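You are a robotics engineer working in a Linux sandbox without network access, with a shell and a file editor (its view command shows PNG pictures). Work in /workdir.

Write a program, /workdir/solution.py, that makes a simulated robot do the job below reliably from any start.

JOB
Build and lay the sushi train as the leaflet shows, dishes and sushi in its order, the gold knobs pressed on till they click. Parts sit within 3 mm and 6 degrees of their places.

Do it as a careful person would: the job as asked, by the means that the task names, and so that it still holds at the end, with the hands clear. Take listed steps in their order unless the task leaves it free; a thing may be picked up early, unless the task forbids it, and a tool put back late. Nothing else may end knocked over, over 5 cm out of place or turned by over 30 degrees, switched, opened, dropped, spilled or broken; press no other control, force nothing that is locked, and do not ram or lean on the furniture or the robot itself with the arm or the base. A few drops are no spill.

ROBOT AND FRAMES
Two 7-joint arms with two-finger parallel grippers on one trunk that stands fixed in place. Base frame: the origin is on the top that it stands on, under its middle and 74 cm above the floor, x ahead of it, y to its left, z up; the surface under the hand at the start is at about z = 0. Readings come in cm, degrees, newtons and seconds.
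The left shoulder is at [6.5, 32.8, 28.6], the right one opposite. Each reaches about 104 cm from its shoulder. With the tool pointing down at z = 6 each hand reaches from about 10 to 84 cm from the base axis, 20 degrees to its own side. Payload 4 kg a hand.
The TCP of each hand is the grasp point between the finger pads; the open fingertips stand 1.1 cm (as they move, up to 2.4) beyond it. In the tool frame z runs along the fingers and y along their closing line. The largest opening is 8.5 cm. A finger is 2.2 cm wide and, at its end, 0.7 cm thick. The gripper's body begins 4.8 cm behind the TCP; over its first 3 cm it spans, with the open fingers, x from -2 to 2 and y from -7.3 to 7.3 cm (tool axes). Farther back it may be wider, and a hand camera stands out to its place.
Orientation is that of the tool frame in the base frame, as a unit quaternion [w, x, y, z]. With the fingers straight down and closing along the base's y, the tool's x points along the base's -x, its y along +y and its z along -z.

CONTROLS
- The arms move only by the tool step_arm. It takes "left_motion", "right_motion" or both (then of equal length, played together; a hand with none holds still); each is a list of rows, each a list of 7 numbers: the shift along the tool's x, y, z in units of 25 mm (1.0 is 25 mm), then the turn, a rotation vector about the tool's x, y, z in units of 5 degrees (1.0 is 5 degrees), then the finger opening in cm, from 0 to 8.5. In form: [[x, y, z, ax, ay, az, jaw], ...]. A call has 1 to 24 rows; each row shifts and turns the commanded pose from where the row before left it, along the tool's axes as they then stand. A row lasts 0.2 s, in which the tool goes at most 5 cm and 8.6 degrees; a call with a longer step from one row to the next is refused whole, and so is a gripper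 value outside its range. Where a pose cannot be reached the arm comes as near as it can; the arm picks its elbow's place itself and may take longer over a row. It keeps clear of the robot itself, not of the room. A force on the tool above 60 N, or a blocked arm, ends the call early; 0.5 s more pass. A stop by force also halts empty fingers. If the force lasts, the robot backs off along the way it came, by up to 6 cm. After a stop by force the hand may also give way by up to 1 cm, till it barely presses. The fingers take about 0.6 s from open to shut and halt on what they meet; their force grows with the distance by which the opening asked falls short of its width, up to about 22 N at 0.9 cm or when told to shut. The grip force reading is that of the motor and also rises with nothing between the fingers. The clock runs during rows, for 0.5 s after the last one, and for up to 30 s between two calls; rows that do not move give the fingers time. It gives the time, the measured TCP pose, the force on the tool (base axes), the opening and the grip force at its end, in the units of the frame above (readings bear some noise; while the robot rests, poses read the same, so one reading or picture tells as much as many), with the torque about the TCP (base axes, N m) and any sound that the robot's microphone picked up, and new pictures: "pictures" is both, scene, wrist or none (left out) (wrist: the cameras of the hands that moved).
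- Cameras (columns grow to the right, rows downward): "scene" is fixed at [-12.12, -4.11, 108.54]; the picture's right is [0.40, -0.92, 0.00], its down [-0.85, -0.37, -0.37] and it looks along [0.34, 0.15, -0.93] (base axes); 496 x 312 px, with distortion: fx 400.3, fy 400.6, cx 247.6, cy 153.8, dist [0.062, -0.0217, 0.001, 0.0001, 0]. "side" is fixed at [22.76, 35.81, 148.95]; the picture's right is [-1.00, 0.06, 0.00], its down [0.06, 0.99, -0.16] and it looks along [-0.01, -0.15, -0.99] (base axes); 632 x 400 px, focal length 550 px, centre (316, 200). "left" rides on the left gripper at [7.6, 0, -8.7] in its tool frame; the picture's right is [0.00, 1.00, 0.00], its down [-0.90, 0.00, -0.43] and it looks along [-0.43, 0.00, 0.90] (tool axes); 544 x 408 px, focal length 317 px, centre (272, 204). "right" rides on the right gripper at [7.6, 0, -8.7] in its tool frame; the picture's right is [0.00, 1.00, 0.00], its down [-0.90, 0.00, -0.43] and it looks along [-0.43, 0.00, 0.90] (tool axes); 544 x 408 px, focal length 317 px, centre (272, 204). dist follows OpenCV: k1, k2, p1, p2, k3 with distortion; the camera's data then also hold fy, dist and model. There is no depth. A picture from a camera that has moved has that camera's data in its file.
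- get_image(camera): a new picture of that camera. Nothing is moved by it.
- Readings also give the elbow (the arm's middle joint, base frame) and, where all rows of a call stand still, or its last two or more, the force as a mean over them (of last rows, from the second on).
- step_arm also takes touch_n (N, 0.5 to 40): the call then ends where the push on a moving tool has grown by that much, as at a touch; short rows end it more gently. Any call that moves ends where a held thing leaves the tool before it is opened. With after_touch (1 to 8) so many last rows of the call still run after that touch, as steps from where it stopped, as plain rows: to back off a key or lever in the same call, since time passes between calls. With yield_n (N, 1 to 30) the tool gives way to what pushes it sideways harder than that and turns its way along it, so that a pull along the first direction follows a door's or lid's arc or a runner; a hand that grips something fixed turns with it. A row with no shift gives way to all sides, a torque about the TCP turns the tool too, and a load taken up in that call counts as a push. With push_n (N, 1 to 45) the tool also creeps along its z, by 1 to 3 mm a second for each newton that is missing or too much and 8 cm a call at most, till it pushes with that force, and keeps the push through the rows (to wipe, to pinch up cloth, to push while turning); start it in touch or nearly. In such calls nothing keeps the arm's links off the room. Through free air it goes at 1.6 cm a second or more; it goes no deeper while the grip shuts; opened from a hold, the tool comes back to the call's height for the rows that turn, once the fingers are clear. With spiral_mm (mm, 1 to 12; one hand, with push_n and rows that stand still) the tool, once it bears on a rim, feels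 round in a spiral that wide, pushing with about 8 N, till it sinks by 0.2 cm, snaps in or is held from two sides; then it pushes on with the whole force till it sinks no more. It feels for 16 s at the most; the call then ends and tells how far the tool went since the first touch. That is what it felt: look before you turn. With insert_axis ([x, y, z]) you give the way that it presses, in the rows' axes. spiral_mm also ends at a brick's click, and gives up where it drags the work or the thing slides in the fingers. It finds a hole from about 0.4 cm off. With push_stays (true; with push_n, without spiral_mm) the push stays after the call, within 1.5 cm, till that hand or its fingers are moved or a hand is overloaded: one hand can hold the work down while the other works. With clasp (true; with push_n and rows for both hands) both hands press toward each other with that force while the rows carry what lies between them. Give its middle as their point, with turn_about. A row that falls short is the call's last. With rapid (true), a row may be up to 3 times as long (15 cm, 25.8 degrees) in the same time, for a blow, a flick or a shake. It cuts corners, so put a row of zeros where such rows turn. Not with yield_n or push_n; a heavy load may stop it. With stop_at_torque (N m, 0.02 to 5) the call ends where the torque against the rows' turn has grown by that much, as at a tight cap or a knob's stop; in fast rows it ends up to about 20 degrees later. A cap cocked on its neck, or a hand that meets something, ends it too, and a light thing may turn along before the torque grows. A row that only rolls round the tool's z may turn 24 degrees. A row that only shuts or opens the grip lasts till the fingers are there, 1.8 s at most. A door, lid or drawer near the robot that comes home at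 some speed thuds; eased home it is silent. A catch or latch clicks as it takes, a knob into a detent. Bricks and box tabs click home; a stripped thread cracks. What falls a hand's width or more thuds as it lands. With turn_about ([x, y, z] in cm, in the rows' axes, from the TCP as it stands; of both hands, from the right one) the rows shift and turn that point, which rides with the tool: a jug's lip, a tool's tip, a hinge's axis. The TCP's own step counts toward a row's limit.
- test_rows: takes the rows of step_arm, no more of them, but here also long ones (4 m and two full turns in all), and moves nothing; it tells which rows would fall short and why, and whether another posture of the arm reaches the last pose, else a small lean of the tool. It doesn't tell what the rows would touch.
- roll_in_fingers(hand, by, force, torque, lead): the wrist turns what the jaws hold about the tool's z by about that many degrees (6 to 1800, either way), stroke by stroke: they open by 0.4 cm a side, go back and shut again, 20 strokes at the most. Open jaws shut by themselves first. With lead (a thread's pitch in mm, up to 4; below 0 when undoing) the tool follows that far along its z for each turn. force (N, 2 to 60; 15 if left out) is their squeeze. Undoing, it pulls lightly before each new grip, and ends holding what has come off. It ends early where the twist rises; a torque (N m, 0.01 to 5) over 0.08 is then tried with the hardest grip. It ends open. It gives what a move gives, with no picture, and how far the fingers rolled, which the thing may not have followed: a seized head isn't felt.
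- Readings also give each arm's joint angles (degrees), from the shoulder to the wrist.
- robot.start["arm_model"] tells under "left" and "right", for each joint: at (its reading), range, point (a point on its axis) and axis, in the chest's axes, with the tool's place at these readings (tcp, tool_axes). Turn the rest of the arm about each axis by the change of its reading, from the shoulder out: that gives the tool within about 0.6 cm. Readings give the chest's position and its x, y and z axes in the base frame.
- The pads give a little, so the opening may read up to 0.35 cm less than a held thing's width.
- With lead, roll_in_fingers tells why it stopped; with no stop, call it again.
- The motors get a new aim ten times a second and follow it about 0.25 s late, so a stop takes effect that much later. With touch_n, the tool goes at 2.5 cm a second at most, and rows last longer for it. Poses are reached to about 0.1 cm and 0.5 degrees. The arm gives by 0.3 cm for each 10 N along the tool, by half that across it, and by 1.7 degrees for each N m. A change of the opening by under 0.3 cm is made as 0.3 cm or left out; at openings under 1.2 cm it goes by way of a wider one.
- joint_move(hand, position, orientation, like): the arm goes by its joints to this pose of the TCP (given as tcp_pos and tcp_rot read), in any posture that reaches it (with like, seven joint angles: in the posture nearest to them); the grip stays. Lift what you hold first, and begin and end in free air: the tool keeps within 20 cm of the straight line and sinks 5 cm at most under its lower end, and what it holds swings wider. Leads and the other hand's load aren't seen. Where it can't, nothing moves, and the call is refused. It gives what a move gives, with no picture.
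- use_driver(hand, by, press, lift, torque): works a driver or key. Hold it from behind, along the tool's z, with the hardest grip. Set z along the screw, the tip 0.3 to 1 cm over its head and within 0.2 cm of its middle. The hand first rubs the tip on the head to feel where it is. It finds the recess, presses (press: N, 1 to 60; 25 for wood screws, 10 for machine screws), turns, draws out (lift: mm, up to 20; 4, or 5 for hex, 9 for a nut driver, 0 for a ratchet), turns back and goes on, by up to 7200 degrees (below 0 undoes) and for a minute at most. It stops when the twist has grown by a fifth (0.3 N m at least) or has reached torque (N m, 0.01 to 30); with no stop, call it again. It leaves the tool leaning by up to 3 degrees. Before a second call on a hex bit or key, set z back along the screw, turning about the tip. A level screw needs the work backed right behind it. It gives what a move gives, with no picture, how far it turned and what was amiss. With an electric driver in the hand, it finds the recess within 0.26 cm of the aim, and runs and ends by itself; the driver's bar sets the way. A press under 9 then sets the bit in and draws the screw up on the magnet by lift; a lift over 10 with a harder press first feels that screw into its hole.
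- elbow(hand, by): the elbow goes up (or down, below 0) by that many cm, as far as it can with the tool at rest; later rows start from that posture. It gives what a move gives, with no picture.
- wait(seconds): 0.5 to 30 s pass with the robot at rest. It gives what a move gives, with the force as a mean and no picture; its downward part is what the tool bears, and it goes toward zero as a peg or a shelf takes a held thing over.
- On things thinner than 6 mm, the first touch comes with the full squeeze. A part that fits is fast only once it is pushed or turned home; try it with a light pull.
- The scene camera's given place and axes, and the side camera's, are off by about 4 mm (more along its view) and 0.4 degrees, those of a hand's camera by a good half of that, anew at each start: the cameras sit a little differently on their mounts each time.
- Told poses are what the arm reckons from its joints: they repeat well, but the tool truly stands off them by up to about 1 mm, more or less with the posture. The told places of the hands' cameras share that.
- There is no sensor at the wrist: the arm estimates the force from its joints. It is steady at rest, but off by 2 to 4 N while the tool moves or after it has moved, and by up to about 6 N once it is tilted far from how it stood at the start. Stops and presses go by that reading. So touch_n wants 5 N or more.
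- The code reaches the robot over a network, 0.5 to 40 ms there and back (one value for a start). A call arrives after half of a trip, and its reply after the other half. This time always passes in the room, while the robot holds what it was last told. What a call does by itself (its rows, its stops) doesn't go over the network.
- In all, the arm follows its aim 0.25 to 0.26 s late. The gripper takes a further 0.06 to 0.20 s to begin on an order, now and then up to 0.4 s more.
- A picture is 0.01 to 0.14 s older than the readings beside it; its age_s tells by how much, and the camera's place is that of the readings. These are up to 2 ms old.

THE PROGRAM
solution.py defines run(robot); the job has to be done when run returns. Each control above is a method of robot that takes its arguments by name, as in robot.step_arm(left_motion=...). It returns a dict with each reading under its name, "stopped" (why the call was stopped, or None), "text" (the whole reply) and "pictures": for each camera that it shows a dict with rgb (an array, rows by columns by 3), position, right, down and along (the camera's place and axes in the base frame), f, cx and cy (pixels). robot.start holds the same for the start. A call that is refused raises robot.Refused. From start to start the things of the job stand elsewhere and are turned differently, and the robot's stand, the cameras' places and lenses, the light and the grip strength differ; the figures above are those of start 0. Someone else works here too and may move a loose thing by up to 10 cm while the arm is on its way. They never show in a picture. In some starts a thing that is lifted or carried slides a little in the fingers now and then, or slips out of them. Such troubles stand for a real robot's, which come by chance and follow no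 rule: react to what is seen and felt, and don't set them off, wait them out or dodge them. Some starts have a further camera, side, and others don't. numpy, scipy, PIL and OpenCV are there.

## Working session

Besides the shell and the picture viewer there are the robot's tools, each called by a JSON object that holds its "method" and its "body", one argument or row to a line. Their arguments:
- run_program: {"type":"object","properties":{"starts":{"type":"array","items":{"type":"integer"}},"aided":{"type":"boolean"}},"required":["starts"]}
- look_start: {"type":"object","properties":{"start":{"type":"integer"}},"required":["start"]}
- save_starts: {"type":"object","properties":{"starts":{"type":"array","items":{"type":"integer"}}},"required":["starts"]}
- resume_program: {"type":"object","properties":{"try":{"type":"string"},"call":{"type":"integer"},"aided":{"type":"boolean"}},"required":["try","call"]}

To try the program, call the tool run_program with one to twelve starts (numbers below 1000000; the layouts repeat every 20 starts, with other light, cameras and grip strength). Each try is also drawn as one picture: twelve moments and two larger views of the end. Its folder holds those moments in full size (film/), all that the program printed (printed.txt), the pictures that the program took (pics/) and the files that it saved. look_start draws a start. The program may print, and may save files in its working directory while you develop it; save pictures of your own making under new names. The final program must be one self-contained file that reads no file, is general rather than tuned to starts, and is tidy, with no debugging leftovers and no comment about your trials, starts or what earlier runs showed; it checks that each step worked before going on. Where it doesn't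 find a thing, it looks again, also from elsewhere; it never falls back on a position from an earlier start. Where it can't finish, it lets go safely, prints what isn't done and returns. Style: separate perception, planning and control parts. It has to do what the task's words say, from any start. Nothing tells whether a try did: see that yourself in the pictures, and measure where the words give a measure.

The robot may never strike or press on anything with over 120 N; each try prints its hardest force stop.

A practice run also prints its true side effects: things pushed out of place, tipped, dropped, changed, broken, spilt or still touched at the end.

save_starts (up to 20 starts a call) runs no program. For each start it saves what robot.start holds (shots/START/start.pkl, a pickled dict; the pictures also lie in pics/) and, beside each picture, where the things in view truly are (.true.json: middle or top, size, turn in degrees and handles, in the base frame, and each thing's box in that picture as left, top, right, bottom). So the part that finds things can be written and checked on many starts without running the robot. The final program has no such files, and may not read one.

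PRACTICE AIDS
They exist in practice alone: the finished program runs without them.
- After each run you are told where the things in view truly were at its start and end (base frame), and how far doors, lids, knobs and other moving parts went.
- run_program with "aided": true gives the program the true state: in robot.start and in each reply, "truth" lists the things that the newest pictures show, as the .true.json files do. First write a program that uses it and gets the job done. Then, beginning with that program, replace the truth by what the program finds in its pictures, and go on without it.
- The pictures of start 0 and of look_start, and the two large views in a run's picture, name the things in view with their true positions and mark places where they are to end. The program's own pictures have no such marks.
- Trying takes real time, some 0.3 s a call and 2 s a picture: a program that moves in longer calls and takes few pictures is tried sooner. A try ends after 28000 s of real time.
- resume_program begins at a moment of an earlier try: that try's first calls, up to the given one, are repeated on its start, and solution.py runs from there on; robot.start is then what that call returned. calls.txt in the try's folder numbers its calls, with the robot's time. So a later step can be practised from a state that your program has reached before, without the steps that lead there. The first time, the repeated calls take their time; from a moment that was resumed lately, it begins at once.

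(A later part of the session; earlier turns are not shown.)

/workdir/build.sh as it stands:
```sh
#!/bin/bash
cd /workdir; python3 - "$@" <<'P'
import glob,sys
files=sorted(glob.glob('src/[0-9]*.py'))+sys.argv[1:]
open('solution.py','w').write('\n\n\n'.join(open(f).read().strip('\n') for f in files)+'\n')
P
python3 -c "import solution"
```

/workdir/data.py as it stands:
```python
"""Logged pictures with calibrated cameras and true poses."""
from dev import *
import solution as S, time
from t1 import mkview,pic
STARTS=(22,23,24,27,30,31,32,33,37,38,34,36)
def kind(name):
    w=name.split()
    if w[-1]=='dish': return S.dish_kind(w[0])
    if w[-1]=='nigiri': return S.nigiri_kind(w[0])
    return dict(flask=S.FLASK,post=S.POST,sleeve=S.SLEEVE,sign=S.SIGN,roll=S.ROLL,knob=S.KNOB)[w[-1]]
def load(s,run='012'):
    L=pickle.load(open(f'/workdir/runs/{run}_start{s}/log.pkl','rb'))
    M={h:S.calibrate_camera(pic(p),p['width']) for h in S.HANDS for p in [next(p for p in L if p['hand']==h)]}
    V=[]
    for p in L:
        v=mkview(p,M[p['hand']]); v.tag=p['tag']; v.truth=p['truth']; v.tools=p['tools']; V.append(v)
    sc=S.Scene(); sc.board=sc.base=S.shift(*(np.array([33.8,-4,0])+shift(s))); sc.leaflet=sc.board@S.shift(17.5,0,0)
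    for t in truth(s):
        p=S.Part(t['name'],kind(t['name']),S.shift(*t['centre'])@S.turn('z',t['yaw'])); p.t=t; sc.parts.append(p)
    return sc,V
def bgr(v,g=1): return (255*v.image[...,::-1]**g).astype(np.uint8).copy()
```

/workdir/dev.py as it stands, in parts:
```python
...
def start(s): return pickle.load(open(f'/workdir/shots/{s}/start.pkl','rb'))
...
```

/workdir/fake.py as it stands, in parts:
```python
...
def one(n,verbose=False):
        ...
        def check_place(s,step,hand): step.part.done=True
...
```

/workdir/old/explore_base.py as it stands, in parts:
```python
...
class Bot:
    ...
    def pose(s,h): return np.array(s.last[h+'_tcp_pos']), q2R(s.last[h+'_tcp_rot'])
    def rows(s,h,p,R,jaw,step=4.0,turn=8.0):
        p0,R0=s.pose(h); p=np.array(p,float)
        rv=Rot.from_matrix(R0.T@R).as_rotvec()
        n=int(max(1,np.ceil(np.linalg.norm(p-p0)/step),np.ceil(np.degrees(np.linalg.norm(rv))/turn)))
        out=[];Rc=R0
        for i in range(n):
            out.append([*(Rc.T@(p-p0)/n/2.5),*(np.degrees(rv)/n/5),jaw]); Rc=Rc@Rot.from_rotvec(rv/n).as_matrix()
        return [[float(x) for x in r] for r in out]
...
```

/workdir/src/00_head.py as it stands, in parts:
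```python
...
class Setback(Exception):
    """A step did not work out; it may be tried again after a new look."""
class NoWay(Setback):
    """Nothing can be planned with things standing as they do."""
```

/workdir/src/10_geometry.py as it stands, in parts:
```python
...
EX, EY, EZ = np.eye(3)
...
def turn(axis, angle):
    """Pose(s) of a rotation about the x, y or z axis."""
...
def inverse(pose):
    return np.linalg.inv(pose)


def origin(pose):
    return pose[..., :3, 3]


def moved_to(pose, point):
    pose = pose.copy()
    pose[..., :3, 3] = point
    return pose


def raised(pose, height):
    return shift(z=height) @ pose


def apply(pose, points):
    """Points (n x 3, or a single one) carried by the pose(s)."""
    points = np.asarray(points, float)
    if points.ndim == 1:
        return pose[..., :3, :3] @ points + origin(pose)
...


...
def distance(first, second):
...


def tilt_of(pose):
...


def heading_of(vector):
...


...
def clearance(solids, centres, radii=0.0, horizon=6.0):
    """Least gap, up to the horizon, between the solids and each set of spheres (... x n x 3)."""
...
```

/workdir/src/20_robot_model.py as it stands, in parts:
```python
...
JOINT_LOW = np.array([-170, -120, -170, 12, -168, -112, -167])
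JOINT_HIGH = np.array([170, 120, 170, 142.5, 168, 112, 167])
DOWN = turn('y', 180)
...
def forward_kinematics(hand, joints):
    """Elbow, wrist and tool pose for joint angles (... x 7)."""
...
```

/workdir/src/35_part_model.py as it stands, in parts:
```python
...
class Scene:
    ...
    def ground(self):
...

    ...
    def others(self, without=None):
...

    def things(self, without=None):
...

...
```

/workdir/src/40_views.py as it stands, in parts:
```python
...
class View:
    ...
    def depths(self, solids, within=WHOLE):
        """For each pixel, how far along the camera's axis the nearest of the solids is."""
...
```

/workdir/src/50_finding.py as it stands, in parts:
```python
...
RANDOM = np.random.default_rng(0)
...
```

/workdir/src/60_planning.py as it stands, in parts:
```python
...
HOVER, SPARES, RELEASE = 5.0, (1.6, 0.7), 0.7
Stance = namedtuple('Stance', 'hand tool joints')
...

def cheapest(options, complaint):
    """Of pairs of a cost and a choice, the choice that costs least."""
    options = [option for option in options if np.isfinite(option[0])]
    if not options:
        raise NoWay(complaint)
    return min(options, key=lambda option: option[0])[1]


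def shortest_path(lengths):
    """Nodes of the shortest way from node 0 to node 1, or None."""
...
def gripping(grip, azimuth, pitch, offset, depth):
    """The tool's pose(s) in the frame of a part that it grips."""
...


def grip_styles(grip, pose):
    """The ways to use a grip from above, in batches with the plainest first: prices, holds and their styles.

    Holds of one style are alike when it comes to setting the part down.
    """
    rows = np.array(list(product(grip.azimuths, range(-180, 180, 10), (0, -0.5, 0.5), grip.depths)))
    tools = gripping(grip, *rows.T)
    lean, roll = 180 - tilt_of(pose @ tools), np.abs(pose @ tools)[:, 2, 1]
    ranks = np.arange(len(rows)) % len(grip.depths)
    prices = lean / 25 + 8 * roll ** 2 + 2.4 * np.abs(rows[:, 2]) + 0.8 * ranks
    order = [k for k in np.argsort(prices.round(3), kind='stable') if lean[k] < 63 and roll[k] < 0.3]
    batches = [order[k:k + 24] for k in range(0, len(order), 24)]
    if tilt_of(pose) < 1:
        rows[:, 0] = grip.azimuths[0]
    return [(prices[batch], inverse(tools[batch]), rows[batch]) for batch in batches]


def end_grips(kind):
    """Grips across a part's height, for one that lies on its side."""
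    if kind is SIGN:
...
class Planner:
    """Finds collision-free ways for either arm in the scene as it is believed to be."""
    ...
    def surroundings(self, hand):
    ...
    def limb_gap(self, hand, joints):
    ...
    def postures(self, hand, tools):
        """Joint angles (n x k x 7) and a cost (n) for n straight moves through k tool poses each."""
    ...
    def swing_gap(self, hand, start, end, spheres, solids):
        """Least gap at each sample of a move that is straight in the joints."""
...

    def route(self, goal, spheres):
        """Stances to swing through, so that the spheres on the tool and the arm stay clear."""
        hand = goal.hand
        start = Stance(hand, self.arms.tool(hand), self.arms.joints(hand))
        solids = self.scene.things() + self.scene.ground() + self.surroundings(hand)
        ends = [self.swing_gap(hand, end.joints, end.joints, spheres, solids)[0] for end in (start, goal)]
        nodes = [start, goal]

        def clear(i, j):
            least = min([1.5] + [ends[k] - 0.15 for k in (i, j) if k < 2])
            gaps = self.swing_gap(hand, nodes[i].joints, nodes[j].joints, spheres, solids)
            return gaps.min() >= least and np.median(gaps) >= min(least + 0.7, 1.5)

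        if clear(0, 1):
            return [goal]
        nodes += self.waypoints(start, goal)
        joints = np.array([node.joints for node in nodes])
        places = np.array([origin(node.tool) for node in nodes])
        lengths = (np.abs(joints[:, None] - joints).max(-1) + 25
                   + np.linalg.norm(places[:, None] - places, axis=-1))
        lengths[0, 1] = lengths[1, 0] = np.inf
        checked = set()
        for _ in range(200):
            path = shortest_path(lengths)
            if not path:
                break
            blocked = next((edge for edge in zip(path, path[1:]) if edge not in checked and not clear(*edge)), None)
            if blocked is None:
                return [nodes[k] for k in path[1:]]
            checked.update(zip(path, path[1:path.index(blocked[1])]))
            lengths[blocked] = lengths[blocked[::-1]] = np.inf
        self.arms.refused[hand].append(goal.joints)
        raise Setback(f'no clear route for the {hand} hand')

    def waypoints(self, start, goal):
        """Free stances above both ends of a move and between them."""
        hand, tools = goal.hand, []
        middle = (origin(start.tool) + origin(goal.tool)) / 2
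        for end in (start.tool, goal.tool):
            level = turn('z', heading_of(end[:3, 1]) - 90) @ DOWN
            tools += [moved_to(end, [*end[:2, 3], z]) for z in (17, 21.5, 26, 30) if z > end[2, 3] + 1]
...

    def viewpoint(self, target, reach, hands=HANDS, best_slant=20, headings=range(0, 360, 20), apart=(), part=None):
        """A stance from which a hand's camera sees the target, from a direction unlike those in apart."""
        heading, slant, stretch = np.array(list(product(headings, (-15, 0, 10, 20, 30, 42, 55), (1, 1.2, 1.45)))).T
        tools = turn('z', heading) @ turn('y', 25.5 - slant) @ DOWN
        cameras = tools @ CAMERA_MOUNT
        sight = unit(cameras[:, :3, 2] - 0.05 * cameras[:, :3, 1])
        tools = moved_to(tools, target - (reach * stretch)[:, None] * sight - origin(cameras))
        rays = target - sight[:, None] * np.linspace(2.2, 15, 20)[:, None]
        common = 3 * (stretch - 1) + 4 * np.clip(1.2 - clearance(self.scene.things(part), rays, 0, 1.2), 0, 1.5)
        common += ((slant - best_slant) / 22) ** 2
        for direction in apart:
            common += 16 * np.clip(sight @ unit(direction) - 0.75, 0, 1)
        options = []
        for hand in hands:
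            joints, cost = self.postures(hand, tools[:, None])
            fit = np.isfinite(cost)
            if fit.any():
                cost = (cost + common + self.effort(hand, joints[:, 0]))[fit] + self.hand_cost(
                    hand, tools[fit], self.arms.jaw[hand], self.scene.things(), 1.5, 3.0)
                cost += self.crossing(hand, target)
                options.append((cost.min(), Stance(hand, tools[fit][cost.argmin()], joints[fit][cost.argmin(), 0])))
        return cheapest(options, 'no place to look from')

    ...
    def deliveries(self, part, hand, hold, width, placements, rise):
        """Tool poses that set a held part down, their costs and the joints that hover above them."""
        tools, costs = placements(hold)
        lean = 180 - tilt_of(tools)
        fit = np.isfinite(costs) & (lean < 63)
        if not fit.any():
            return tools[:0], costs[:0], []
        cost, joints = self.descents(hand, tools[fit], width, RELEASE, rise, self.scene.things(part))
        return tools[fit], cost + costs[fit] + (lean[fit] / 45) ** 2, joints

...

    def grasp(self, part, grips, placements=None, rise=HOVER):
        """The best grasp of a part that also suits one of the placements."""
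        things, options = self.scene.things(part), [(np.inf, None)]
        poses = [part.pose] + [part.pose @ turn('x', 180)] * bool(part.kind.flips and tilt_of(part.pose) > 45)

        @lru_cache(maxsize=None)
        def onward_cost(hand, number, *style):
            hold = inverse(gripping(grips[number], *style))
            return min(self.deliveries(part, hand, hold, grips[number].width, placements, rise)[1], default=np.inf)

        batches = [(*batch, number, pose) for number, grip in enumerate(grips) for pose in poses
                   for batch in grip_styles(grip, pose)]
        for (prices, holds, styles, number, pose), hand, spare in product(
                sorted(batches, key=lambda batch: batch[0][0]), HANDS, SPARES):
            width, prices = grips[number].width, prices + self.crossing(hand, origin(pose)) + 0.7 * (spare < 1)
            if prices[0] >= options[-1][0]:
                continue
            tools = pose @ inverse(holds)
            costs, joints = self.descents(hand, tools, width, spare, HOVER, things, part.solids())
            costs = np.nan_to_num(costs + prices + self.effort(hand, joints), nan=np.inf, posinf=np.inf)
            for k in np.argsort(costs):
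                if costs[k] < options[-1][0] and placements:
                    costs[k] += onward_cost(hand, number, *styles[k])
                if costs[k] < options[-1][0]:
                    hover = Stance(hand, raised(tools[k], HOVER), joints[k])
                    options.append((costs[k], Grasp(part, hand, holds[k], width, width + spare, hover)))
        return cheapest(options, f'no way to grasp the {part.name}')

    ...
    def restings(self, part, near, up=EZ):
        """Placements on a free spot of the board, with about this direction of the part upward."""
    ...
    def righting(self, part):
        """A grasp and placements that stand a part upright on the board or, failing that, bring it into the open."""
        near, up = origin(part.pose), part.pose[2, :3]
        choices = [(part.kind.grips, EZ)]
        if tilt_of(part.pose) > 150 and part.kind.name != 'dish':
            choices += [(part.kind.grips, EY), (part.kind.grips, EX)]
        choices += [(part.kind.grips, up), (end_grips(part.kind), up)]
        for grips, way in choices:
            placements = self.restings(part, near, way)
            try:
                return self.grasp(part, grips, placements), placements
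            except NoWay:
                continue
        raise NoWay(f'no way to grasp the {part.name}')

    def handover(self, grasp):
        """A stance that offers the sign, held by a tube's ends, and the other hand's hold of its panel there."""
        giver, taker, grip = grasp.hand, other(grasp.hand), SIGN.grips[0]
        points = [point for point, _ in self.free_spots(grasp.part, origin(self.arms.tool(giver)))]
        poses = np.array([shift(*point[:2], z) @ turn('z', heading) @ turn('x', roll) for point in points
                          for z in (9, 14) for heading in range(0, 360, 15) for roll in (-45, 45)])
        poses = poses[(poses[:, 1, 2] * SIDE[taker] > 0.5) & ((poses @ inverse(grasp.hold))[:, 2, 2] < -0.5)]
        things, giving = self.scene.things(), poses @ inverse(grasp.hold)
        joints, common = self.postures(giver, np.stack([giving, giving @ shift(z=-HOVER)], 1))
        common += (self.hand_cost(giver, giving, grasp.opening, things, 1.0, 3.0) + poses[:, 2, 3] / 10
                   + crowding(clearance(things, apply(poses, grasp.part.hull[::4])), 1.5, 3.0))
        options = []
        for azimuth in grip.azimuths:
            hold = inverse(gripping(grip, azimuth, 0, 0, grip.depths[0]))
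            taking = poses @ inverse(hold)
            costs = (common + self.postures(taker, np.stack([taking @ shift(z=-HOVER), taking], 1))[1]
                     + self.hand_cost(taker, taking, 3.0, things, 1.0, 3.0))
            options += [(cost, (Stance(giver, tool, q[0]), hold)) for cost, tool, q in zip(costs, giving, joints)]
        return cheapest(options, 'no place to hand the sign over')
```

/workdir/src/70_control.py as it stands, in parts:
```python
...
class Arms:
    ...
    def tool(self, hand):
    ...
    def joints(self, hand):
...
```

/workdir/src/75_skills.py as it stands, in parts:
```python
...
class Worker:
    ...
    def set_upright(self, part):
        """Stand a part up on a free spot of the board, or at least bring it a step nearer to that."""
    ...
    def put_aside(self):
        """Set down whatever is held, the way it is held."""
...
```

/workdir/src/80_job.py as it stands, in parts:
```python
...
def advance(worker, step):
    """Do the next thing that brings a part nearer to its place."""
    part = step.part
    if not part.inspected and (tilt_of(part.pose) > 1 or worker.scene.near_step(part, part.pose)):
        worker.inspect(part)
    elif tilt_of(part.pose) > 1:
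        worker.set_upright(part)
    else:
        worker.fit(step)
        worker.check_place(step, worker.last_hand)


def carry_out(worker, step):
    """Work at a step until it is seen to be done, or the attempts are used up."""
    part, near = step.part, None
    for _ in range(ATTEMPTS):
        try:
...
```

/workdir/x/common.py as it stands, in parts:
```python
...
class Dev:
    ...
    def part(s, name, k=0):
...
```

```bash
cd /workdir && export OMP_NUM_THREADS=1 OPENBLAS_NUM_THREADS=1; timeout 570 python3 fake.py 0 1 2 4 6 7 8 9 10 11 12 13 14 15 16 17 18 19
```

```text
0 cpu15 clock619 right kno:l20>20 red dish:r10>10 blue dish:r2>20@[-11.  21.] black dis:l0>40@[-11. -25.] black dis:r10>10
1 cpu14 clock591 soy flask:l10>10 right sle:l20>20 left knob:l10>10 right kno:l20>20 red dish:r10>10 green dis:l1>40@[ -5. -33.] green dis:r10>10 black dis:r33>10@[ -3. -33.] black dis:r10>10 cucumber :r10n>10
2 cpu16 clock638 right sle:l20>60@[-11.  31.] right sle:l20>20 sign:l0>10@[-1. 23.] sign:l10>10 red dish:r35>20@[ 11. -35.] red dish:r10>10 blue dish:r28>40@[-11. -35.] blue dish:r20>20 black dis:r10>10
4 cpu19 clock683 soy flask:l20>20 left slee:l20>20 right sle:l20>20 sign:l10n>10@[-1. 25.] sign:l10>10 red dish:r10>10 blue dish:r11>30@[ -7. -31.] blue dish:r10>10 green dis:r39>40@[-11. -35.] black dis:r10>10 egg sushi:r10>10 beetroot :r0n>0
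6 cpu14 clock615 right kno:l20>20 red dish:r10>10 blue dish:l10>10 green dis:r10>10 black dis:l15>40@[ -5. -25.] black dis:r10>10
7 cpu17 clock610 left slee:l20>20 right sle:l20>20 red dish:r18>30@[ 11. -19.] red dish:r10>10 green dis:r21>50@[-11. -29.] black dis:l10>10
8 cpu12 clock574 left knob:l10>10 red dish:r10>10 blue dish:r20>20 black dis:r10>10
9 cpu17 clock603 right kno:l20>20 red dish:r10>10 blue dish:r10>10 green dis:l18>40@[-11. -19.] black dis:r10>10
10 cpu19 clock678 soy flask:l20>20 right sle:l20>20 sign:l2>10@[-9. 21.] sign:l10>10 red dish:r5>50@[ -3. -35.] red dish:r10>10@[ -3. -35.] red dish:r10>10 blue dish:r20>20 black dis:l17>30@[-11. -23.] black dis:l10>10
   red dish: no clear route for the right hand |
11 cpu16 clock647 left slee:l20>20 right sle:l20>60@[11. 27.] red dish:r10>10 blue dish:r26>20@[ -3. -31.] blue dish:r10>10 green dis:r20>20 black dis:r10>10 cucumber :r25>50@[  7. -35.]
12 cpu14 clock687 soy flask:l10>10 left slee:l20>20 sign:l4>0@[-9. 21.] red dish:r10>10 green dis:r20>20 black dis:l10>10 egg sushi:r11>60@[  3. -35.]
13 cpu17 clock725 soy flask:r28>60@[-11.  31.] left slee:l20>20 right sle:l20>60@[-11.  31.] right sle:l20>20 sign:l4>0@[-1. 23.] red dish:r10>10 black dis:l10>10@[-11. -21.] black dis:l10>10
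   black dish: no clear route for the left hand |
14 cpu22 clock701 red dish:r10>10@[ -1. -33.] red dish:r10>10 blue dish:l14>50@[ -1. -31.] blue dish:r10>10 white dis:r10>10 green dis:l10>10 black dis:l6>20@[-11. -21.] black dis:l10>10
   red dish: no clear route for the right hand | blue dish: no clear route for the left hand |
15 cpu14 clock609 left slee:l20>20 left knob:l10>10 right kno:l20>20 red dish:r2>20@[ 11. -21.] red dish:r10>10 green dis:r10>10 black dis:l10>10 beetroot :r0n>0
16 cpu12 clock565 left slee:l20>20 red dish:r10>10 black dis:l10>10
17 cpu32 clock696 soy flask:r10>10 left slee:l20>20 right sle:l22>60@[11. 27.] right sle:l20>20 sign:l20>20 red dish:r10>10 blue dish:r40>40 green dis:l10>10 black dis:l24>30@[-11. -21.] black dis:l10>10 egg sushi:r12>60@[  5. -31.] roll sush:r8>60@[  5. -31.] roll sush:r0 roll sush:r0 roll sush:r0 roll sush:r0
   t sushi: no way to grasp the beetroot sushi | beetroot sushi: no way to grasp the beetroot sushi | beetroot sushi: no way to grasp the beetroot sushi | beetroot sushi: no way to grasp the beetroot sushi | beetroot sushi: no way to grasp the beetroot sushi | beetroot sushi: no way to grasp the beetroot sushi | giving up: the beetroot sushi could not be put in its place | not done: beetroot sushi, cucumber sushi |
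18 cpu20 clock726 soy flask:l46>30@[-11.  21.] soy flask:l10>10 left slee:l20>20 right sle:l20>60@[-11.  31.] right sle:l20>20 red dish:r10>10 blue dish:l10>10 green dis:r29>10@[ -5. -31.] green dis:r10>10 black dis:l9>40@[-11. -21.] black dis:l10>10 egg sushi:r17>60@[ 11. -29.]
19 cpu13 clock467 left knob:l10>10 right kno:l20>20 red dish:r25>20@[  5. -35.] red dish:r10>10 green dis:l10>10 black dis:r20>20
    grasp the egg sushi | egg sushi: no way to grasp the egg sushi | egg sushi: no way to grasp the egg sushi | egg sushi: no way to grasp the egg sushi | egg sushi: no way to grasp the egg sushi | egg sushi: no way to grasp the egg sushi | egg sushi: no way to grasp the egg sushi | giving up: the egg sushi could not be put in its place | not done: egg sushi, carrot sushi, roll sushi, beetroot sushi, cucumber sushi |
```

```bash
cd /workdir && export OMP_NUM_THREADS=1 OPENBLAS_NUM_THREADS=1; cat > /tmp/a.py <<'E'
import sys; sys.path.insert(0,'/workdir')
from fake import *
n=int(sys.argv[1])
og=S.Planner.grasp; orr=S.Planner.route; seen=set()
def grasp(s,part,grips,pl=None,rise=5):
    try: return og(s,part,grips,pl,rise)
    except S.NoWay:
        if part.name not in seen and S.tilt_of(part.pose)<1:
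            seen.add(part.name); B=S.origin(s.scene.board)
            print('NOWAY',part.name,S.origin(part.pose)-B,S.heading_of(part.pose[:3,0]),[(p.name,(S.origin(p.pose)-B).round(1)) for p in s.scene.others(part) if S.distance(p.pose,part.pose)<8],file=sys.stderr)
            for gi,g in enumerate(grips):
                try: x=og(s,part,[g]); print(' pick ok',gi,x.hand,180-S.tilt_of(x.hover.tool),file=sys.stderr)
                except S.NoWay: print(' no pick',gi,file=sys.stderr)
                for h in S.HANDS:
                    print('  place',gi,h,[(pt,round(float(min(s.deliveries(part,h,S.inverse(S.gripping(g,g.azimuths[0],pt,0,g.depths[0])),g.width,pl,rise)[1],default=np.inf)),1)) for pt in range(-40,41,10)],file=sys.stderr)
        raise
def route(s,goal,sp):
    try: return orr(s,goal,sp)
    except S.Setback:
        h=goal.hand; B=S.origin(s.scene.board); st=S.Stance(h,s.arms.tool(h),s.arms.joints(h))
        print('NOROUTE',h,S.origin(st.tool)-B,st.joints.round(0),S.origin(goal.tool)-B,goal.joints.round(0),goal.tool[:3,:3].round(2).tolist(),file=sys.stderr)
        sol=s.scene.things()+s.scene.ground()+s.surroundings(h)
        for w in s.waypoints(st,goal): print('   ',(S.origin(w.tool)-B).round(0),w.joints.round(0),s.swing_gap(h,st.joints,w.joints,sp,sol).min().round(1),s.swing_gap(h,w.joints,goal.joints,sp,sol).min().round(1),file=sys.stderr)
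        print(s.swing_gap(h,goal.joints,goal.joints,sp,sol)[0],file=sys.stderr)
        raise
S.Planner.grasp=grasp; S.Planner.route=route
one(n)
E
(python3 /tmp/a.py 17; python3 /tmp/a.py 19) 2>&1 | cut -c1-400 & python3 /tmp/a.py 10 2>&1 | cut -c1-300 > /tmp/o10; wait; cat /tmp/o10
```

```text
NOROUTE right [ 17.87 -27.79   8.  ] [ 45.  54.  64. 103. -50.  68.  37.] [ 11.835 -28.447   9.131] [-31.  58. -18.  93. -24.  79. 150.] [[-0.25, 0.87, -0.43], [0.43, 0.5, 0.75], [0.87, -0.0, -0.5]]
    [ 18. -28.  17.] [ 49.  46.  71.  98. -42.  78.  31.] 2.0 0.6
    [ 18. -28.  12.] [ 47.  50.  68. 101. -46.  72.  34.] 2.0 -1.0
    [ 18. -28.   3.] [ 43.  58.  60. 105. -56.  63.  40.] -0.6 -3.9
    [ 15. -28.  20.] [ 60.  40.  83. 108. -42.  72.  35.] 2.0 0.1
    [ 11. -28.  20.] [ 49.  17.  48. 114. -15.  55.   5.] 2.0 -1.9
    [ -8. -28.  20.] [ 22. -13.   0. 139.   0.  54. -23.] 2.0 -0.5
    [ -8. -28.  24.] [ 22. -17.   0. 133.   0.  64. -23.] 2.0 -0.4
    [ -8. -28.  28.] [ 22. -20.   0. 127.   0.  73. -23.] 2.0 -0.4
    [ 12. -28.  17.] [-42.  54. -38.  93. -15.  82. 134.] -1.7 2.0
    [ 12. -28.  22.] [-44.  50. -40.  91. -17.  86. 131.] -0.6 2.0
    [ 12. -28.  26.] [-45.  46. -43.  89. -19.  91. 128.] -0.0 2.0
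    [ 12. -28.  30.] [-54.  51. -65.  87. -10.  92. 111.] -0.8 2.0
    [ 12. -28.  13.] [-41.  58. -36.  93. -14.  78. 136.] -2.3 2.0
    [ 12. -28.   4.] [-39.  68. -32.  91. -11.  72. 140.] -4.6 -0.5
    [ 15. -28.  20.] [ 60.  40.  83. 108. -42.  72. 156.] 1.7 0.1
    [  5. -28.  20.] [ 11.   5.  -0. 124.   0.  51. 109.] 1.8 -0.6
    [  5. -28.  24.] [ 11.   1.  -0. 119.   0.  60. 109.] 1.5 -0.5
    [ -8. -28.  20.] [ 22. -13.   0. 139.   0.  54.  98.] 1.3 -0.5
    [ -8. -28.  24.] [ 22. -17.   0. 133.   0.  64.  98.] 1.3 -0.4
    [ -8. -28.  28.] [ 22. -20.   0. 127.   0.  73.  98.] 1.5 -0.4
2.0
NOROUTE right [ 17.87 -27.79   8.  ] [ 45.  54.  64. 103. -50.  68.  37.] [ 11.835 -28.447   9.131] [-40.  62. -34.  93. -12.  75. 138.] [[-0.25, 0.87, -0.43], [0.43, 0.5, 0.75], [0.87, -0.0, -0.5]]
    [ 18. -28.  17.] [ 49.  46.  71.  98. -42.  78.  31.] 2.0 -0.9
    [ 18. -28.  12.] [ 47.  50.  68. 101. -46.  72.  34.] 2.0 -2.3
    [ 18. -28.   3.] [ 43.  58.  60. 105. -56.  63.  40.] -0.6 -5.1
    [ 15. -28.  20.] [ 60.  40.  83. 108. -42.  72.  35.] 2.0 -0.8
    [ 11. -28.  20.] [ 49.  17.  48. 114. -15.  55.   5.] 2.0 -1.8
    [ -8. -28.  20.] [ 22. -13.   0. 139.   0.  54. -23.] 2.0 0.3
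    [ -8. -28.  24.] [ 22. -17.   0. 133.   0.  64. -23.] 2.0 0.2
    [ -8. -28.  28.] [ 22. -20.   0. 127.   0.  73. -23.] 2.0 -0.1
    [ 12. -28.  17.] [-51.  62. -57.  93.  -2.  80. 119.] -2.3 1.0
    [ 12. -28.  22.] [-44.  50. -40.  91. -17.  86. 131.] -0.6 2.0
    [ 12. -28.  26.] [-45.  46. -43.  89. -19.  91. 128.] -0.0 2.0
    [ 12. -28.  30.] [-54.  51. -65.  87. -10.  92. 111.] -0.8 2.0
    [ 12. -28.  13.] [-20.  52.  -0.  93. -34.  88. 159.] 0.0 2.0
    [ 12. -28.   4.] [-20.  63.  -0.  91. -34.  81. 163.] -2.3 -0.5
    [ 15. -28.  20.] [ 60.  40.  83. 108. -42.  72. 156.] 1.7 -0.9
    [  5. -28.  20.] [ 11.   5.  -0. 124.   0.  51. 109.] 1.8 0.0
    [  5. -28.  24.] [ 11.   1.  -0. 119.   0.  60. 109.] 1.5 -0.2
    [ -8. -28.  20.] [ 22. -13.   0. 139.   0.  54.  98.] 1.3 0.3
    [ -8. -28.  24.] [ 22. -17.   0. 133.   0.  64.  98.] 1.3 0.2
    [ -8. -28.  28.] [ 22. -20.   0. 127.   0.  73.  98.] 1.5 -0.1
2.0
NOROUTE right [  6.45 -31.84   9.03] [-22.  60. -17.  87.  -6.  91. 159.] [  5.    -31.      9.942] [  6.  18.  -0. 134.   0.  28. 114.] [[-0.5, 0.87, 0.0], [0.87, 0.5, -0.0], [-0.0, -0.0, -1.0]]
    [  6. -32.  17.] [-33.  56. -37.  87.  -1.  98. 144.] 2.0 -0.5
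    [  6. -32.  22.] [-42.  59. -58.  86.   6. 103. 128.] 2.0 0.0
    [  6. -32.  26.] [-43.  56. -61.  84.   2. 107. 126.] 2.0 0.6
    [  6. -32.  30.] [-43.  53. -63.  81.  -0. 112. 124.] 2.0 0.2
    [  6. -32.  13.] [-23.  56. -18.  87.  -7.  94. 157.] 2.0 -1.3
    [  6. -31.  20.] [  5.   5.  -0. 123.   0.  52. 145.] -1.2 2.0
    [  6. -31.  24.] [  5.   2.  -0. 118.   0.  60. 145.] -1.2 2.0
    [ -1. -32.  20.] [  6.  -3.   0. 132.   0.  51. 144.] -1.2 2.0
    [ -1. -32.  24.] [  6.  -7.   0. 126.   0.  61. 144.] -1.1 2.0
    [ -1. -32.  28.] [  6. -10.   0. 120.   0.  69. 144.] -1.1 2.0
    [ -8. -31.  28.] [ 10. -21.   0. 128.   0.  74. 140.] -1.1 2.0
    [  5. -31.  17.] [  6.   8.  -0. 127.   0.  45. 114.] -1.3 2.0
    [  5. -31.  22.] [  6.   3.  -0. 122.   0.  55. 114.] -1.3 2.0
    [  5. -31.  14.] [ 47.  17.  50. 130. -20.  40. 137.] -1.8 2.0
    [  6. -31.  20.] [  5.   5.  -0. 123.   0.  52. 115.] -1.3 2.0
    [  6. -31.  24.] [  5.   2.  -0. 118.   0.  60. 115.] -1.2 2.0
    [ -2. -31.  20.] [  8.  -5.   0. 133.   0.  51. 112.] -1.2 2.0
    [ -2. -31.  24.] [  8.  -9.   0. 128.   0.  61. 112.] -1.2 2.0
    [ -2. -31.  28.] [  8. -12.   0. 122.   0.  70. 112.] -1.1 2.0
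2.0
NOROUTE right [  6.45 -31.84   9.03] [-22.  60. -17.  87.  -6.  91. 159.] [  5.    -31.      9.942] [  6.  18.  -0. 134.   0.  28. 129.] [[-0.71, 0.71, 0.0], [0.71, 0.71, -0.0], [-0.0, -0.0, -1.0]]
    [  6. -32.  17.] [-33.  56. -37.  87.  -1.  98. 144.] 2.0 -0.5
    [  6. -32.  22.] [-42.  59. -58.  86.   6. 103. 128.] 2.0 0.0
    [  6. -32.  26.] [-43.  56. -61.  84.   2. 107. 126.] 2.0 0.6
    [  6. -32.  30.] [-43.  53. -63.  81.  -0. 112. 124.] 2.0 0.2
    [  6. -32.  13.] [-23.  56. -18.  87.  -7.  94. 157.] 2.0 -1.3
    [  6. -31.  20.] [  5.   5.  -0. 123.   0.  52. 145.] -1.2 2.0
    [  6. -31.  24.] [  5.   2.  -0. 118.   0.  60. 145.] -1.2 2.0
    [ -1. -32.  20.] [  6.  -3.   0. 132.   0.  51. 144.] -1.2 2.0
    [ -1. -32.  24.] [  6.  -7.   0. 126.   0.  61. 144.] -1.1 2.0
    [ -1. -32.  28.] [  6. -10.   0. 120.   0.  69. 144.] -1.1 2.0
    [ -8. -31.  28.] [ 10. -21.   0. 128.   0.  74. 140.] -1.1 2.0
    [  5. -31.  17.] [  6.   8.  -0. 127.   0.  45. 129.] -1.3 2.0
    [  5. -31.  22.] [  6.   3.  -0. 122.   0.  55. 129.] -1.2 2.0
    [  5. -31.  14.] [ 47.  17.  50. 130. -20.  40. 152.] -1.8 2.0
    [  6. -31.  20.] [  5.   5.  -0. 123.   0.  52. 130.] -1.2 2.0
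    [  6. -31.  24.] [  5.   2.  -0. 118.   0.  60. 130.] -1.2 2.0
    [ -2. -31.  20.] [  8.  -5.   0. 133.   0.  51. 127.] -1.2 2.0
    [ -2. -31.  24.] [  8.  -9.   0. 128.   0.  61. 127.] -1.2 2.0
    [ -2. -31.  28.] [  8. -12.   0. 122.   0.  70. 127.] -1.1 2.0
    [ -8. -31.  20.] [ 10. -14.   0. 140.   0.  54. 125.] -1.2 1.6
    [ -8. -31.  24.] [ 10. -18.   0. 134.   0.  64. 125.] -1.1 1.6
    [ -8. -31.  28.] [ 10. -21.   0. 128.   0.  74. 125.] -1.1 1.8
2.0
NOROUTE right [  6.45 -31.84   9.03] [-22.  60. -17.  87.  -6.  91. 159.] [  5.    -31.      9.942] [  6.  18.  -0. 134.   0.  28. 144.] [[-0.87, 0.5, 0.0], [0.5, 0.87, -0.0], [-0.0, 0.0, -1.0]]
    [  6. -32.  17.] [-33.  56. -37.  87.  -1.  98. 144.] 2.0 -0.5
    [  6. -32.  22.] [-42.  59. -58.  86.   6. 103. 128.] 2.0 0.0
    [  6. -32.  26.] [-43.  56. -61.  84.   2. 107. 126.] 2.0 0.6
    [  6. -32.  30.] [-43.  53. -63.  81.  -0. 112. 124.] 2.0 0.2
    [  6. -32.  13.] [-23.  56. -18.  87.  -7.  94. 157.] 2.0 -1.3
    [  6. -31.  20.] [  5.   5.  -0. 123.   0.  52. 145.] -1.2 2.0
    [  6. -31.  24.] [  5.   2.  -0. 118.   0.  60. 145.] -1.2 2.0
    [ -1. -32.  20.] [  6.  -3.   0. 132.   0.  51. 144.] -1.2 2.0
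    [ -1. -32.  24.] [  6.  -7.   0. 126.   0.  61. 144.] -1.1 2.0
    [ -1. -32.  28.] [  6. -10.   0. 120.   0.  69. 144.] -1.1 2.0
    [ -8. -31.  28.] [ 10. -21.   0. 128.   0.  74. 140.] -1.1 2.0
    [  5. -31.  17.] [  6.   8.  -0. 127.   0.  45. 144.] -1.3 2.0
    [  5. -31.  22.] [  6.   3.  -0. 122.   0.  55. 144.] -1.2 2.0
    [  5. -31.  14.] [-35.  17. -50. 130.  20.  40. 120.] 0.3 2.0
    [  6. -31.  20.] [  5.   5.  -0. 123.   0.  52. 145.] -1.2 2.0
    [  6. -31.  24.] [  5.   2.  -0. 118.   0.  60. 145.] -1.2 2.0
    [ -2. -31.  20.] [  8.  -5.   0. 133.   0.  51. 142.] -1.2 2.0
    [ -2. -31.  24.] [  8.  -9.   0. 128.   0.  61. 142.] -1.2 2.0
    [ -2. -31.  28.] [  8. -12.   0. 122.   0.  70. 142.] -1.1 2.0
    [ -8. -31.  28.] [ 10. -21.   0. 128.   0.  74. 140.] -1.1 2.0
2.0
NOROUTE right [  6.45 -31.84   9.03] [-22.  60. -17.  87.  -6.  91. 159.] [  5.    -31.      9.942] [  6.  18.  -0. 134.   0.  28.  99.] [[-0.26, 0.97, 0.0], [0.97, 0.26, -0.0], [-0.0, -0.0, -1.0]]
    [  6. -32.  17.] [-33.  56. -37.  87.  -1.  98. 144.] 2.0 -0.5
    [  6. -32.  22.] [-42.  59. -58.  86.   6. 103. 128.] 2.0 0.0
    [  6. -32.  26.] [-43.  56. -61.  84.   2. 107. 126.] 2.0 0.6
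    [  6. -32.  30.] [-43.  53. -63.  81.  -0. 112. 124.] 2.0 0.2
    [  6. -32.  13.] [-23.  56. -18.  87.  -7.  94. 157.] 2.0 -1.3
    [  6. -31.  20.] [  5.   5.  -0. 123.   0.  52. 145.] -1.2 2.0
    [  6. -31.  24.] [  5.   2.  -0. 118.   0.  60. 145.] -1.2 2.0
    [ -1. -32.  20.] [  6.  -3.   0. 132.   0.  51. 144.] -1.2 2.0
    [ -1. -32.  24.] [  6.  -7.   0. 126.   0.  61. 144.] -1.1 2.0
    [ -1. -32.  28.] [  6. -10.   0. 120.   0.  69. 144.] -1.1 2.0
    [ -8. -31.  28.] [ 10. -21.   0. 128.   0.  74. 140.] -1.1 2.0
    [  5. -31.  17.] [  6.   8.  -0. 127.   0.  45.  99.] -1.3 2.0
    [  5. -31.  22.] [  6.   3.  -0. 122.   0.  55.  99.] -1.3 2.0
    [  5. -31.  14.] [ 47.  17.  50. 130. -20.  40. 122.] -1.8 2.0
    [  6. -31.  20.] [  5.   5.  -0. 123.   0.  52. 100.] -1.3 2.0
    [  6. -31.  24.] [  5.   2.  -0. 118.   0.  60. 100.] -1.2 2.0
    [ -2. -31.  20.] [  8.  -5.   0. 133.   0.  51.  97.] -1.2 2.0
    [ -2. -31.  24.] [  8.  -9.   0. 128.   0.  61.  97.] -1.2 2.0
    [ -2. -31.  28.] [  8. -12.   0. 122.   0.  70.  97.] -1.1 2.0
2.0
NOWAY beetroot sushi [10.  -5.5  2.5] 172.0 []
 pick ok 0 left 0.0
  place 0 left [(-40, inf), (-30, inf), (-20, inf), (-10, inf), (0, inf), (10, inf), (20, inf), (30, inf), (40, inf)]
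  place 0 right [(-40, inf), (-30, inf), (-20, inf), (-10, inf), (0, inf), (10, inf), (20, inf), (30, inf), (40, inf)]
 no pick 1
  place 1 left [(-40, inf), (-30, inf), (-20, inf), (-10, 1.5), (0, 0.8), (10, 1.5), (20, inf), (30, inf), (40, inf)]
  place 1 right [(-40, inf), (-30, inf), (-20, inf), (-10, 1.5), (0, 0.8), (10, 1.5), (20, inf), (30, inf), (40, inf)]
NOWAY egg sushi [ 16.3 -27.5   0.8] -144.0 [('roll sushi', array([ 10. , -27.4,   2.5]))]
 no pick 0
  place 0 left [(-40, inf), (-30, inf), (-20, inf), (-10, 1.6), (0, 0.9), (10, 1.6), (20, inf), (30, inf), (40, inf)]
  place 0 right [(-40, inf), (-30, inf), (-20, inf), (-10, 1.6), (0, 0.9), (10, 1.6), (20, inf), (30, inf), (40, inf)]
 no pick 1
  place 1 left [(-40, inf), (-30, inf), (-20, inf), (-10, inf), (0, inf), (10, inf), (20, inf), (30, inf), (40, inf)]
  place 1 right [(-40, inf), (-30, inf), (-20, inf), (-10, inf), (0, inf), (10, inf), (20, inf), (30, inf), (40, inf)]
NOROUTE right [ -2.65 -35.09   9.63] [-14.  22.  -0. 129.  -0.  39.  -1.] [ 0.256 12.956 11.93 ] [55. 44. -0. 78. -2. 68. -9.] [[0.7, 0.71, -0.12], [0.7, -0.71, -0.12], [-0.17, -0.0, -0.98]]
    [ -3. -35.  17.] [-14.  12.  -0. 123.  -0.  55.  -1.] 2.0 -0.6
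    [ -3. -35.  22.] [-14.   8.  -0. 118.  -0.  64.  -1.] 2.0 -0.6
    [ -3. -35.  26.] [-14.   4.  -0. 112.  -0.  73.  -1.] 2.0 -0.5
    [ -3. -35.  14.] [-14.  17.  -0. 126.  -0.  48.  -1.] 2.0 -0.6
    [ -3. -35.   5.] [-14.  30.  -0. 131.  -0.  29.  -1.] -0.5 -1.2
    [ -1. -11.  24.] [ 34.   6.  -0. 113.   0.  61. -49.] 2.0 -1.7
    [ -1. -11.  28.] [ 34.   4.  -0. 108.   0.  68. -49.] 2.0 -1.8
    [-10. -35.  20.] [-18.  -8.   0. 136.   0.  52.   4.] 2.0 -0.7
    [-10. -35.  24.] [-19. -12.   0. 130.   0.  62.   4.] 2.0 -0.6
    [-10. -35.  28.] [-19. -14.   0. 124.   0.  71.   4.] 2.0 -0.6
    [ -8. -11.  20.] [ 42.   3.  -0. 126.   0.  51. -57.] 2.0 -1.8
    [ -8. -11.  24.] [ 43.  -1.   1. 121.   0.  60. -57.] 2.0 -2.0
    [ -8. -11.  28.] [ 42.  -3.   0. 115.   0.  68. -57.] 2.0 -1.8
    [ 0. 13. 22.] [ 55.  38.  -0.  70.  -2.  82. -10.] -0.2 1.3
    [ 0. 13. 26.] [ 66.  38.  22.  65. -14.  90.  -1.] 1.5 1.3
    [ 0. 13. 16.] [ 67.  42.  21.  75. -16.  75.   1.] -0.5 1.1
    [ -1. -11.  24.] [ 34.   6.  -0. 113.   0.  61.  11.] 2.0 -1.8
    [ -1. -11.  28.] [ 34.   4.  -0. 108.   0.  68.  11.] 2.0 -1.8
    [-7. 13. 20.] [ 63.  27.  -0.  91.   0.  61. -18.] -2.0 0.3
    [-7. 13. 24.] [ 63.  25.  -0.  87.   0.  68. -18.] 0.3 0.7
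    [-7. 13. 28.] [ 63.  23.  -0.  82.   0.  75. -18.] 2.0 0.9
    [ -8. -11.  20.] [ 42.   3.  -0. 126.   0.  51.   3.] 2.0 -2.0
    [ -8. -11.  24.] [ 43.  -1.   1. 121.   0.  60.   3.] 2.0 -1.7
    [ -8. -11.  28.] [ 42.  -3.   0. 115.   0.  68.   3.] 2.0 -1.9
1.3368749770029804
```

```bash
cd /workdir && export OMP_NUM_THREADS=1 OPENBLAS_NUM_THREADS=1; python3 - <<'E'
p='/workdir/src/60_planning.py'; s=open(p).read()
old=s[s.index("    def route(self"):s.index("    def viewpoint(")]
new='''    def route(self, goal, spheres):
        """Stances to swing through, so that the spheres on the tool and the arm stay clear."""
        hand = goal.hand
        solids = self.scene.things() + self.scene.ground() + self.surroundings(hand)
        nodes, verdicts = [Stance(hand, self.arms.tool(hand), self.arms.joints(hand)), goal], {}
        ends = [self.swing_gap(hand, end.joints, end.joints, spheres, solids)[0] for end in nodes]

        def clear(i, j):
            if (i, j) not in verdicts:
                least = min([1.5] + [ends[k] - 0.15 for k in (i, j) if k < 2])
                gaps = self.swing_gap(hand, nodes[i].joints, nodes[j].joints, spheres, solids)
                verdicts[i, j] = verdicts[j, i] = gaps.min() >= least and np.median(gaps) >= min(least + 0.7, 1.5)
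            return verdicts[i, j]

        if clear(0, 1):
            return [goal]
        for scatter in (0, 12, 25):
            nodes += self.waypoints(*nodes[:2], scatter, spheres, solids)
            joints = np.array([node.joints for node in nodes])
            places = np.array([origin(node.tool) for node in nodes])
            lengths = (np.abs(joints[:, None] - joints).max(-1) + 25 + places[:, 2] / 2
                       + np.linalg.norm(places[:, None] - places, axis=-1))
            for edge in verdicts:
                lengths[edge] += 0 if verdicts[edge] else np.inf
            for _ in range(150):
                path = shortest_path(lengths)
                if not path:
                    break
                blocked = next((edge for edge in zip(path, path[1:]) if not clear(*edge)), None)
                if blocked is None:
                    return [nodes[k] for k in path[1:]]
                lengths[blocked] = lengths[blocked[::-1]] = np.inf
        self.arms.refused[hand].append(goal.joints)
        raise Setback(f'no clear route for the {hand} hand')

    def waypoints(self, start, goal, scatter, spheres, solids):
        """Free stances above both ends of a move and between them or, with scatter, anywhere round its way."""
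        hand, tools = goal.hand, []
        if scatter:
            shares = np.clip(RANDOM.uniform(-0.3, 1.3, (400, 1)), 0, 1)
            joints = start.joints + shares * (goal.joints - start.joints) + RANDOM.normal(0, scatter, (400, 7))
            joints = joints[((joints > JOINT_LOW + 3) & (joints < JOINT_HIGH - 3)).all(1)]
        else:
            middle = (origin(start.tool) + origin(goal.tool)) / 2
            for end in (start.tool, goal.tool):
                level = turn('z', heading_of(end[:3, 1]) - 90) @ DOWN
                tools += [moved_to(end, [*end[:2, 3], z]) for z in (17, 21.5, 26, 30) if z > end[2, 3] + 1]
                tools += [raised(end, 4), raised(end, -5), raised(end, -11)]
                for x, y in (middle[:2], end[:2, 3] - [7, 0], (self.scene.board[0, 3] - 10, middle[1]),
                             (self.scene.board[0, 3] - 12, end[1, 3])):
                    tools += [moved_to(level, [x, y, height]) for height in (15, 20, 24, 28)]
            joints, cost = self.postures(hand, np.array(tools)[:, None])
            joints = joints[np.isfinite(cost), 0]
        tools = forward_kinematics(hand, joints)[2]
        gaps = np.minimum(clearance(solids, apply(tools, spheres[:, :3]), spheres[:, 3], 2.0), self.limb_gap(hand, joints))
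        fit = (gaps > 1.7) & (tools[:, 2, 2] < -0.45) & (tools[:, 2, 3] < 34)
        for barred in self.arms.refused[hand]:
            fit &= np.abs(joints - barred).max(-1) > 10
        return [Stance(hand, tool, q) for tool, q in zip(tools[fit][:45], joints[fit])]

'''
s=s.replace(old,new)
s=s.replace('''def cheapest(''','''def leaning_cost(tools):
    """A cost that grows with the tool's lean from straight down, and is infinite beyond the most."""
    lean = 180 - tilt_of(tools)
    return np.where(lean < 63, lean / 40 + (lean / 48) ** 3, np.inf)


def cheapest(''')
s=s.replace("def grip_styles(grip, pose):","def grip_styles(grip, pose, offsets):").replace("range(-180, 180, 10), (0, -0.5, 0.5), grip.depths","range(-180, 180, 10), offsets, grip.depths")
s=s.replace("""    lean, roll = 180 - tilt_of(pose @ tools), np.abs(pose @ tools)[:, 2, 1]
    ranks = np.arange(len(rows)) % len(grip.depths)
    prices = lean / 25 + 8 * roll ** 2 + 2.4 * np.abs(rows[:, 2]) + 0.8 * ranks
    order = [k for k in np.argsort(prices.round(3), kind='stable') if lean[k] < 63 and roll[k] < 0.3]
""","""    roll, ranks = np.abs(pose @ tools)[:, 2, 1], np.arange(len(rows)) % len(grip.depths)
    prices = leaning_cost(pose @ tools) + 8 * roll ** 2 + 4.8 * rows[:, 2] ** 2 + 0.8 * ranks
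    order = [k for k in np.argsort(prices.round(3), kind='stable') if np.isfinite(prices[k]) and roll[k] < 0.3]
""")
s=s.replace("""        lean = 180 - tilt_of(tools)
        fit = np.isfinite(costs) & (lean < 63)
""","""        costs = costs + leaning_cost(tools)
        fit = np.isfinite(costs)
""").replace("cost + costs[fit] + (lean[fit] / 45) ** 2, joints","cost + costs[fit], joints")
s=s.replace('''    def grasp(self, part, grips, placements=None, rise=HOVER):
        """The best grasp of a part that also suits one of the placements."""''','''    def grasp(self, part, grips, placements=None, rise=HOVER, offsets=(0, -0.5, 0.5)):
        """The best grasp of a part that also suits one of the placements; offsets: from the middle of the pads."""''').replace("for batch in grip_styles(grip, pose)]","for batch in grip_styles(grip, pose, offsets)]")
old=s[s.index("        choices = [(part.kind.grips, EZ)]"):s.index("    def handover(")]
s=s.replace(old,'''        choices = [(part.kind.grips, EZ)]
        if tilt_of(part.pose) > 150 and part.kind.name != 'dish':
            choices += [(part.kind.grips, EY), (part.kind.grips, EX)]
        if tilt_of(part.pose) > 45:
            choices += [(part.kind.grips, up), (end_grips(part.kind), up)]
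        for offsets, (grips, way) in product(((0, -0.5, 0.5), (-0.85, 0.85)), choices):
            placements = self.restings(part, near, way)
            try:
                return self.grasp(part, grips, placements, offsets=offsets), placements
            except NoWay:
                continue
        raise NoWay(f'no way to grasp the {part.name}')

''')
open(p,'w').write(s)
p='/workdir/src/80_job.py'; s=open(p).read()
s=s.replace("""    else:
        worker.fit(step)
        worker.check_place(step, worker.last_hand)
""","""    else:
        try:
            worker.fit(step)
        except NoWay:
            worker.put_aside() if worker.grasp else worker.set_upright(part)
        else:
            worker.check_place(step, worker.last_hand)
""")
open(p,'w').write(s)
E
./build.sh; timeout 570 python3 fake.py 17 19 10 13 14 3 2 18 4 12 11 | cut -c1-520
```

```text
17 cpu28 clock788 soy flask:r10>10 left slee:l20>20 right sle:l42>40@[-11.  21.] right sle:l30>30 sign:l10>10 red dish:r10>10 blue dish:r40>40 green dis:l10>10 black dis:l24>20@[-11. -21.] black dis:l10>10 egg sushi:r12>60@[  5. -31.] roll sush:r8>60@[ 11. -27.] beetroot :l0>0@[ 11. -21.] cucumber :r40n>40
19 cpu17 clock620 left knob:l10>10 red dish:r25>20@[  5. -35.] red dish:r10>10 green dis:l10>10 black dis:l10>10 egg sushi:r10n>10@[  5. -35.]
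10 cpu23 clock655 soy flask:l20>20 sign:l2>10@[-9. 21.] sign:l10>10 red dish:r5>40@[ -3. -25.] red dish:r10>10 blue dish:r20>20 black dis:l17>30@[-11. -23.] black dis:l10>10
13 cpu18 clock701 soy flask:r28>60@[-11.  31.] left slee:l20>20 right sle:l20>60@[-11.  31.] right sle:l20>20 sign:l4>0@[-1. 23.] red dish:r10>10 black dis:l10>10
14 cpu21 clock676 red dish:r10>10 blue dish:l19>40@[-11. -19.] green dis:l10>10 black dis:l6>20@[-11. -21.] black dis:l10>10
3 cpu21 clock772 soy flask:r0>0@[-11.  23.] soy flask:r30>50@[-11.  23.] left slee:l20>20 right sle:l21>60@[-11.  31.] right sle:l20>20 red dish:r10>10 blue dish:r20>20 black dis:r20>20 carrot su:r4>0@[  9. -35.] carrot su:r20>60@[  9. -35.] roll sush:r7>60@[ 11. -35.]
2 cpu20 clock637 right sle:l20>60@[-11.  31.] right sle:l20>20 sign:l0>10@[-1. 23.] red dish:r35>20@[ 11. -35.] red dish:r10>10 blue dish:r28>40@[-11. -35.] blue dish:r20>20 black dis:r10>10
18 cpu24 clock722 soy flask:l46>30@[-11.  21.] soy flask:l10>10 right sle:l20>60@[-11.  31.] right sle:l20>20 red dish:r10>10 blue dish:l10>10 green dis:r29>10@[ -5. -31.] green dis:r10>10 black dis:l29>30@[-11. -21.] black dis:l10>10 egg sushi:r17>50@[ -7. -35.] egg sushi:r10>10
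4 cpu22 clock683 soy flask:l20>20 left slee:l20>20 right sle:l20>20 sign:l10n>10@[-1. 25.] sign:l10>10 red dish:r10>10 blue dish:r11>30@[ -7. -31.] blue dish:r10>10 green dis:r39>40@[-11. -35.] black dis:r10>10 egg sushi:r10>10 beetroot :r0n>0
12 cpu14 clock688 soy flask:l10>10 left slee:l20>20 sign:l4>0@[-9. 21.] red dish:r10>10 green dis:r20>20 black dis:l10>10 egg sushi:r11>60@[  3. -35.]
11 cpu18 clock645 left slee:l20>20 right sle:l20>60@[11. 27.] red dish:r10>10 blue dish:r26>20@[ -3. -31.] blue dish:r10>10 green dis:r20>20 black dis:r10>10 cucumber :r25>50@[  7. -35.]
```

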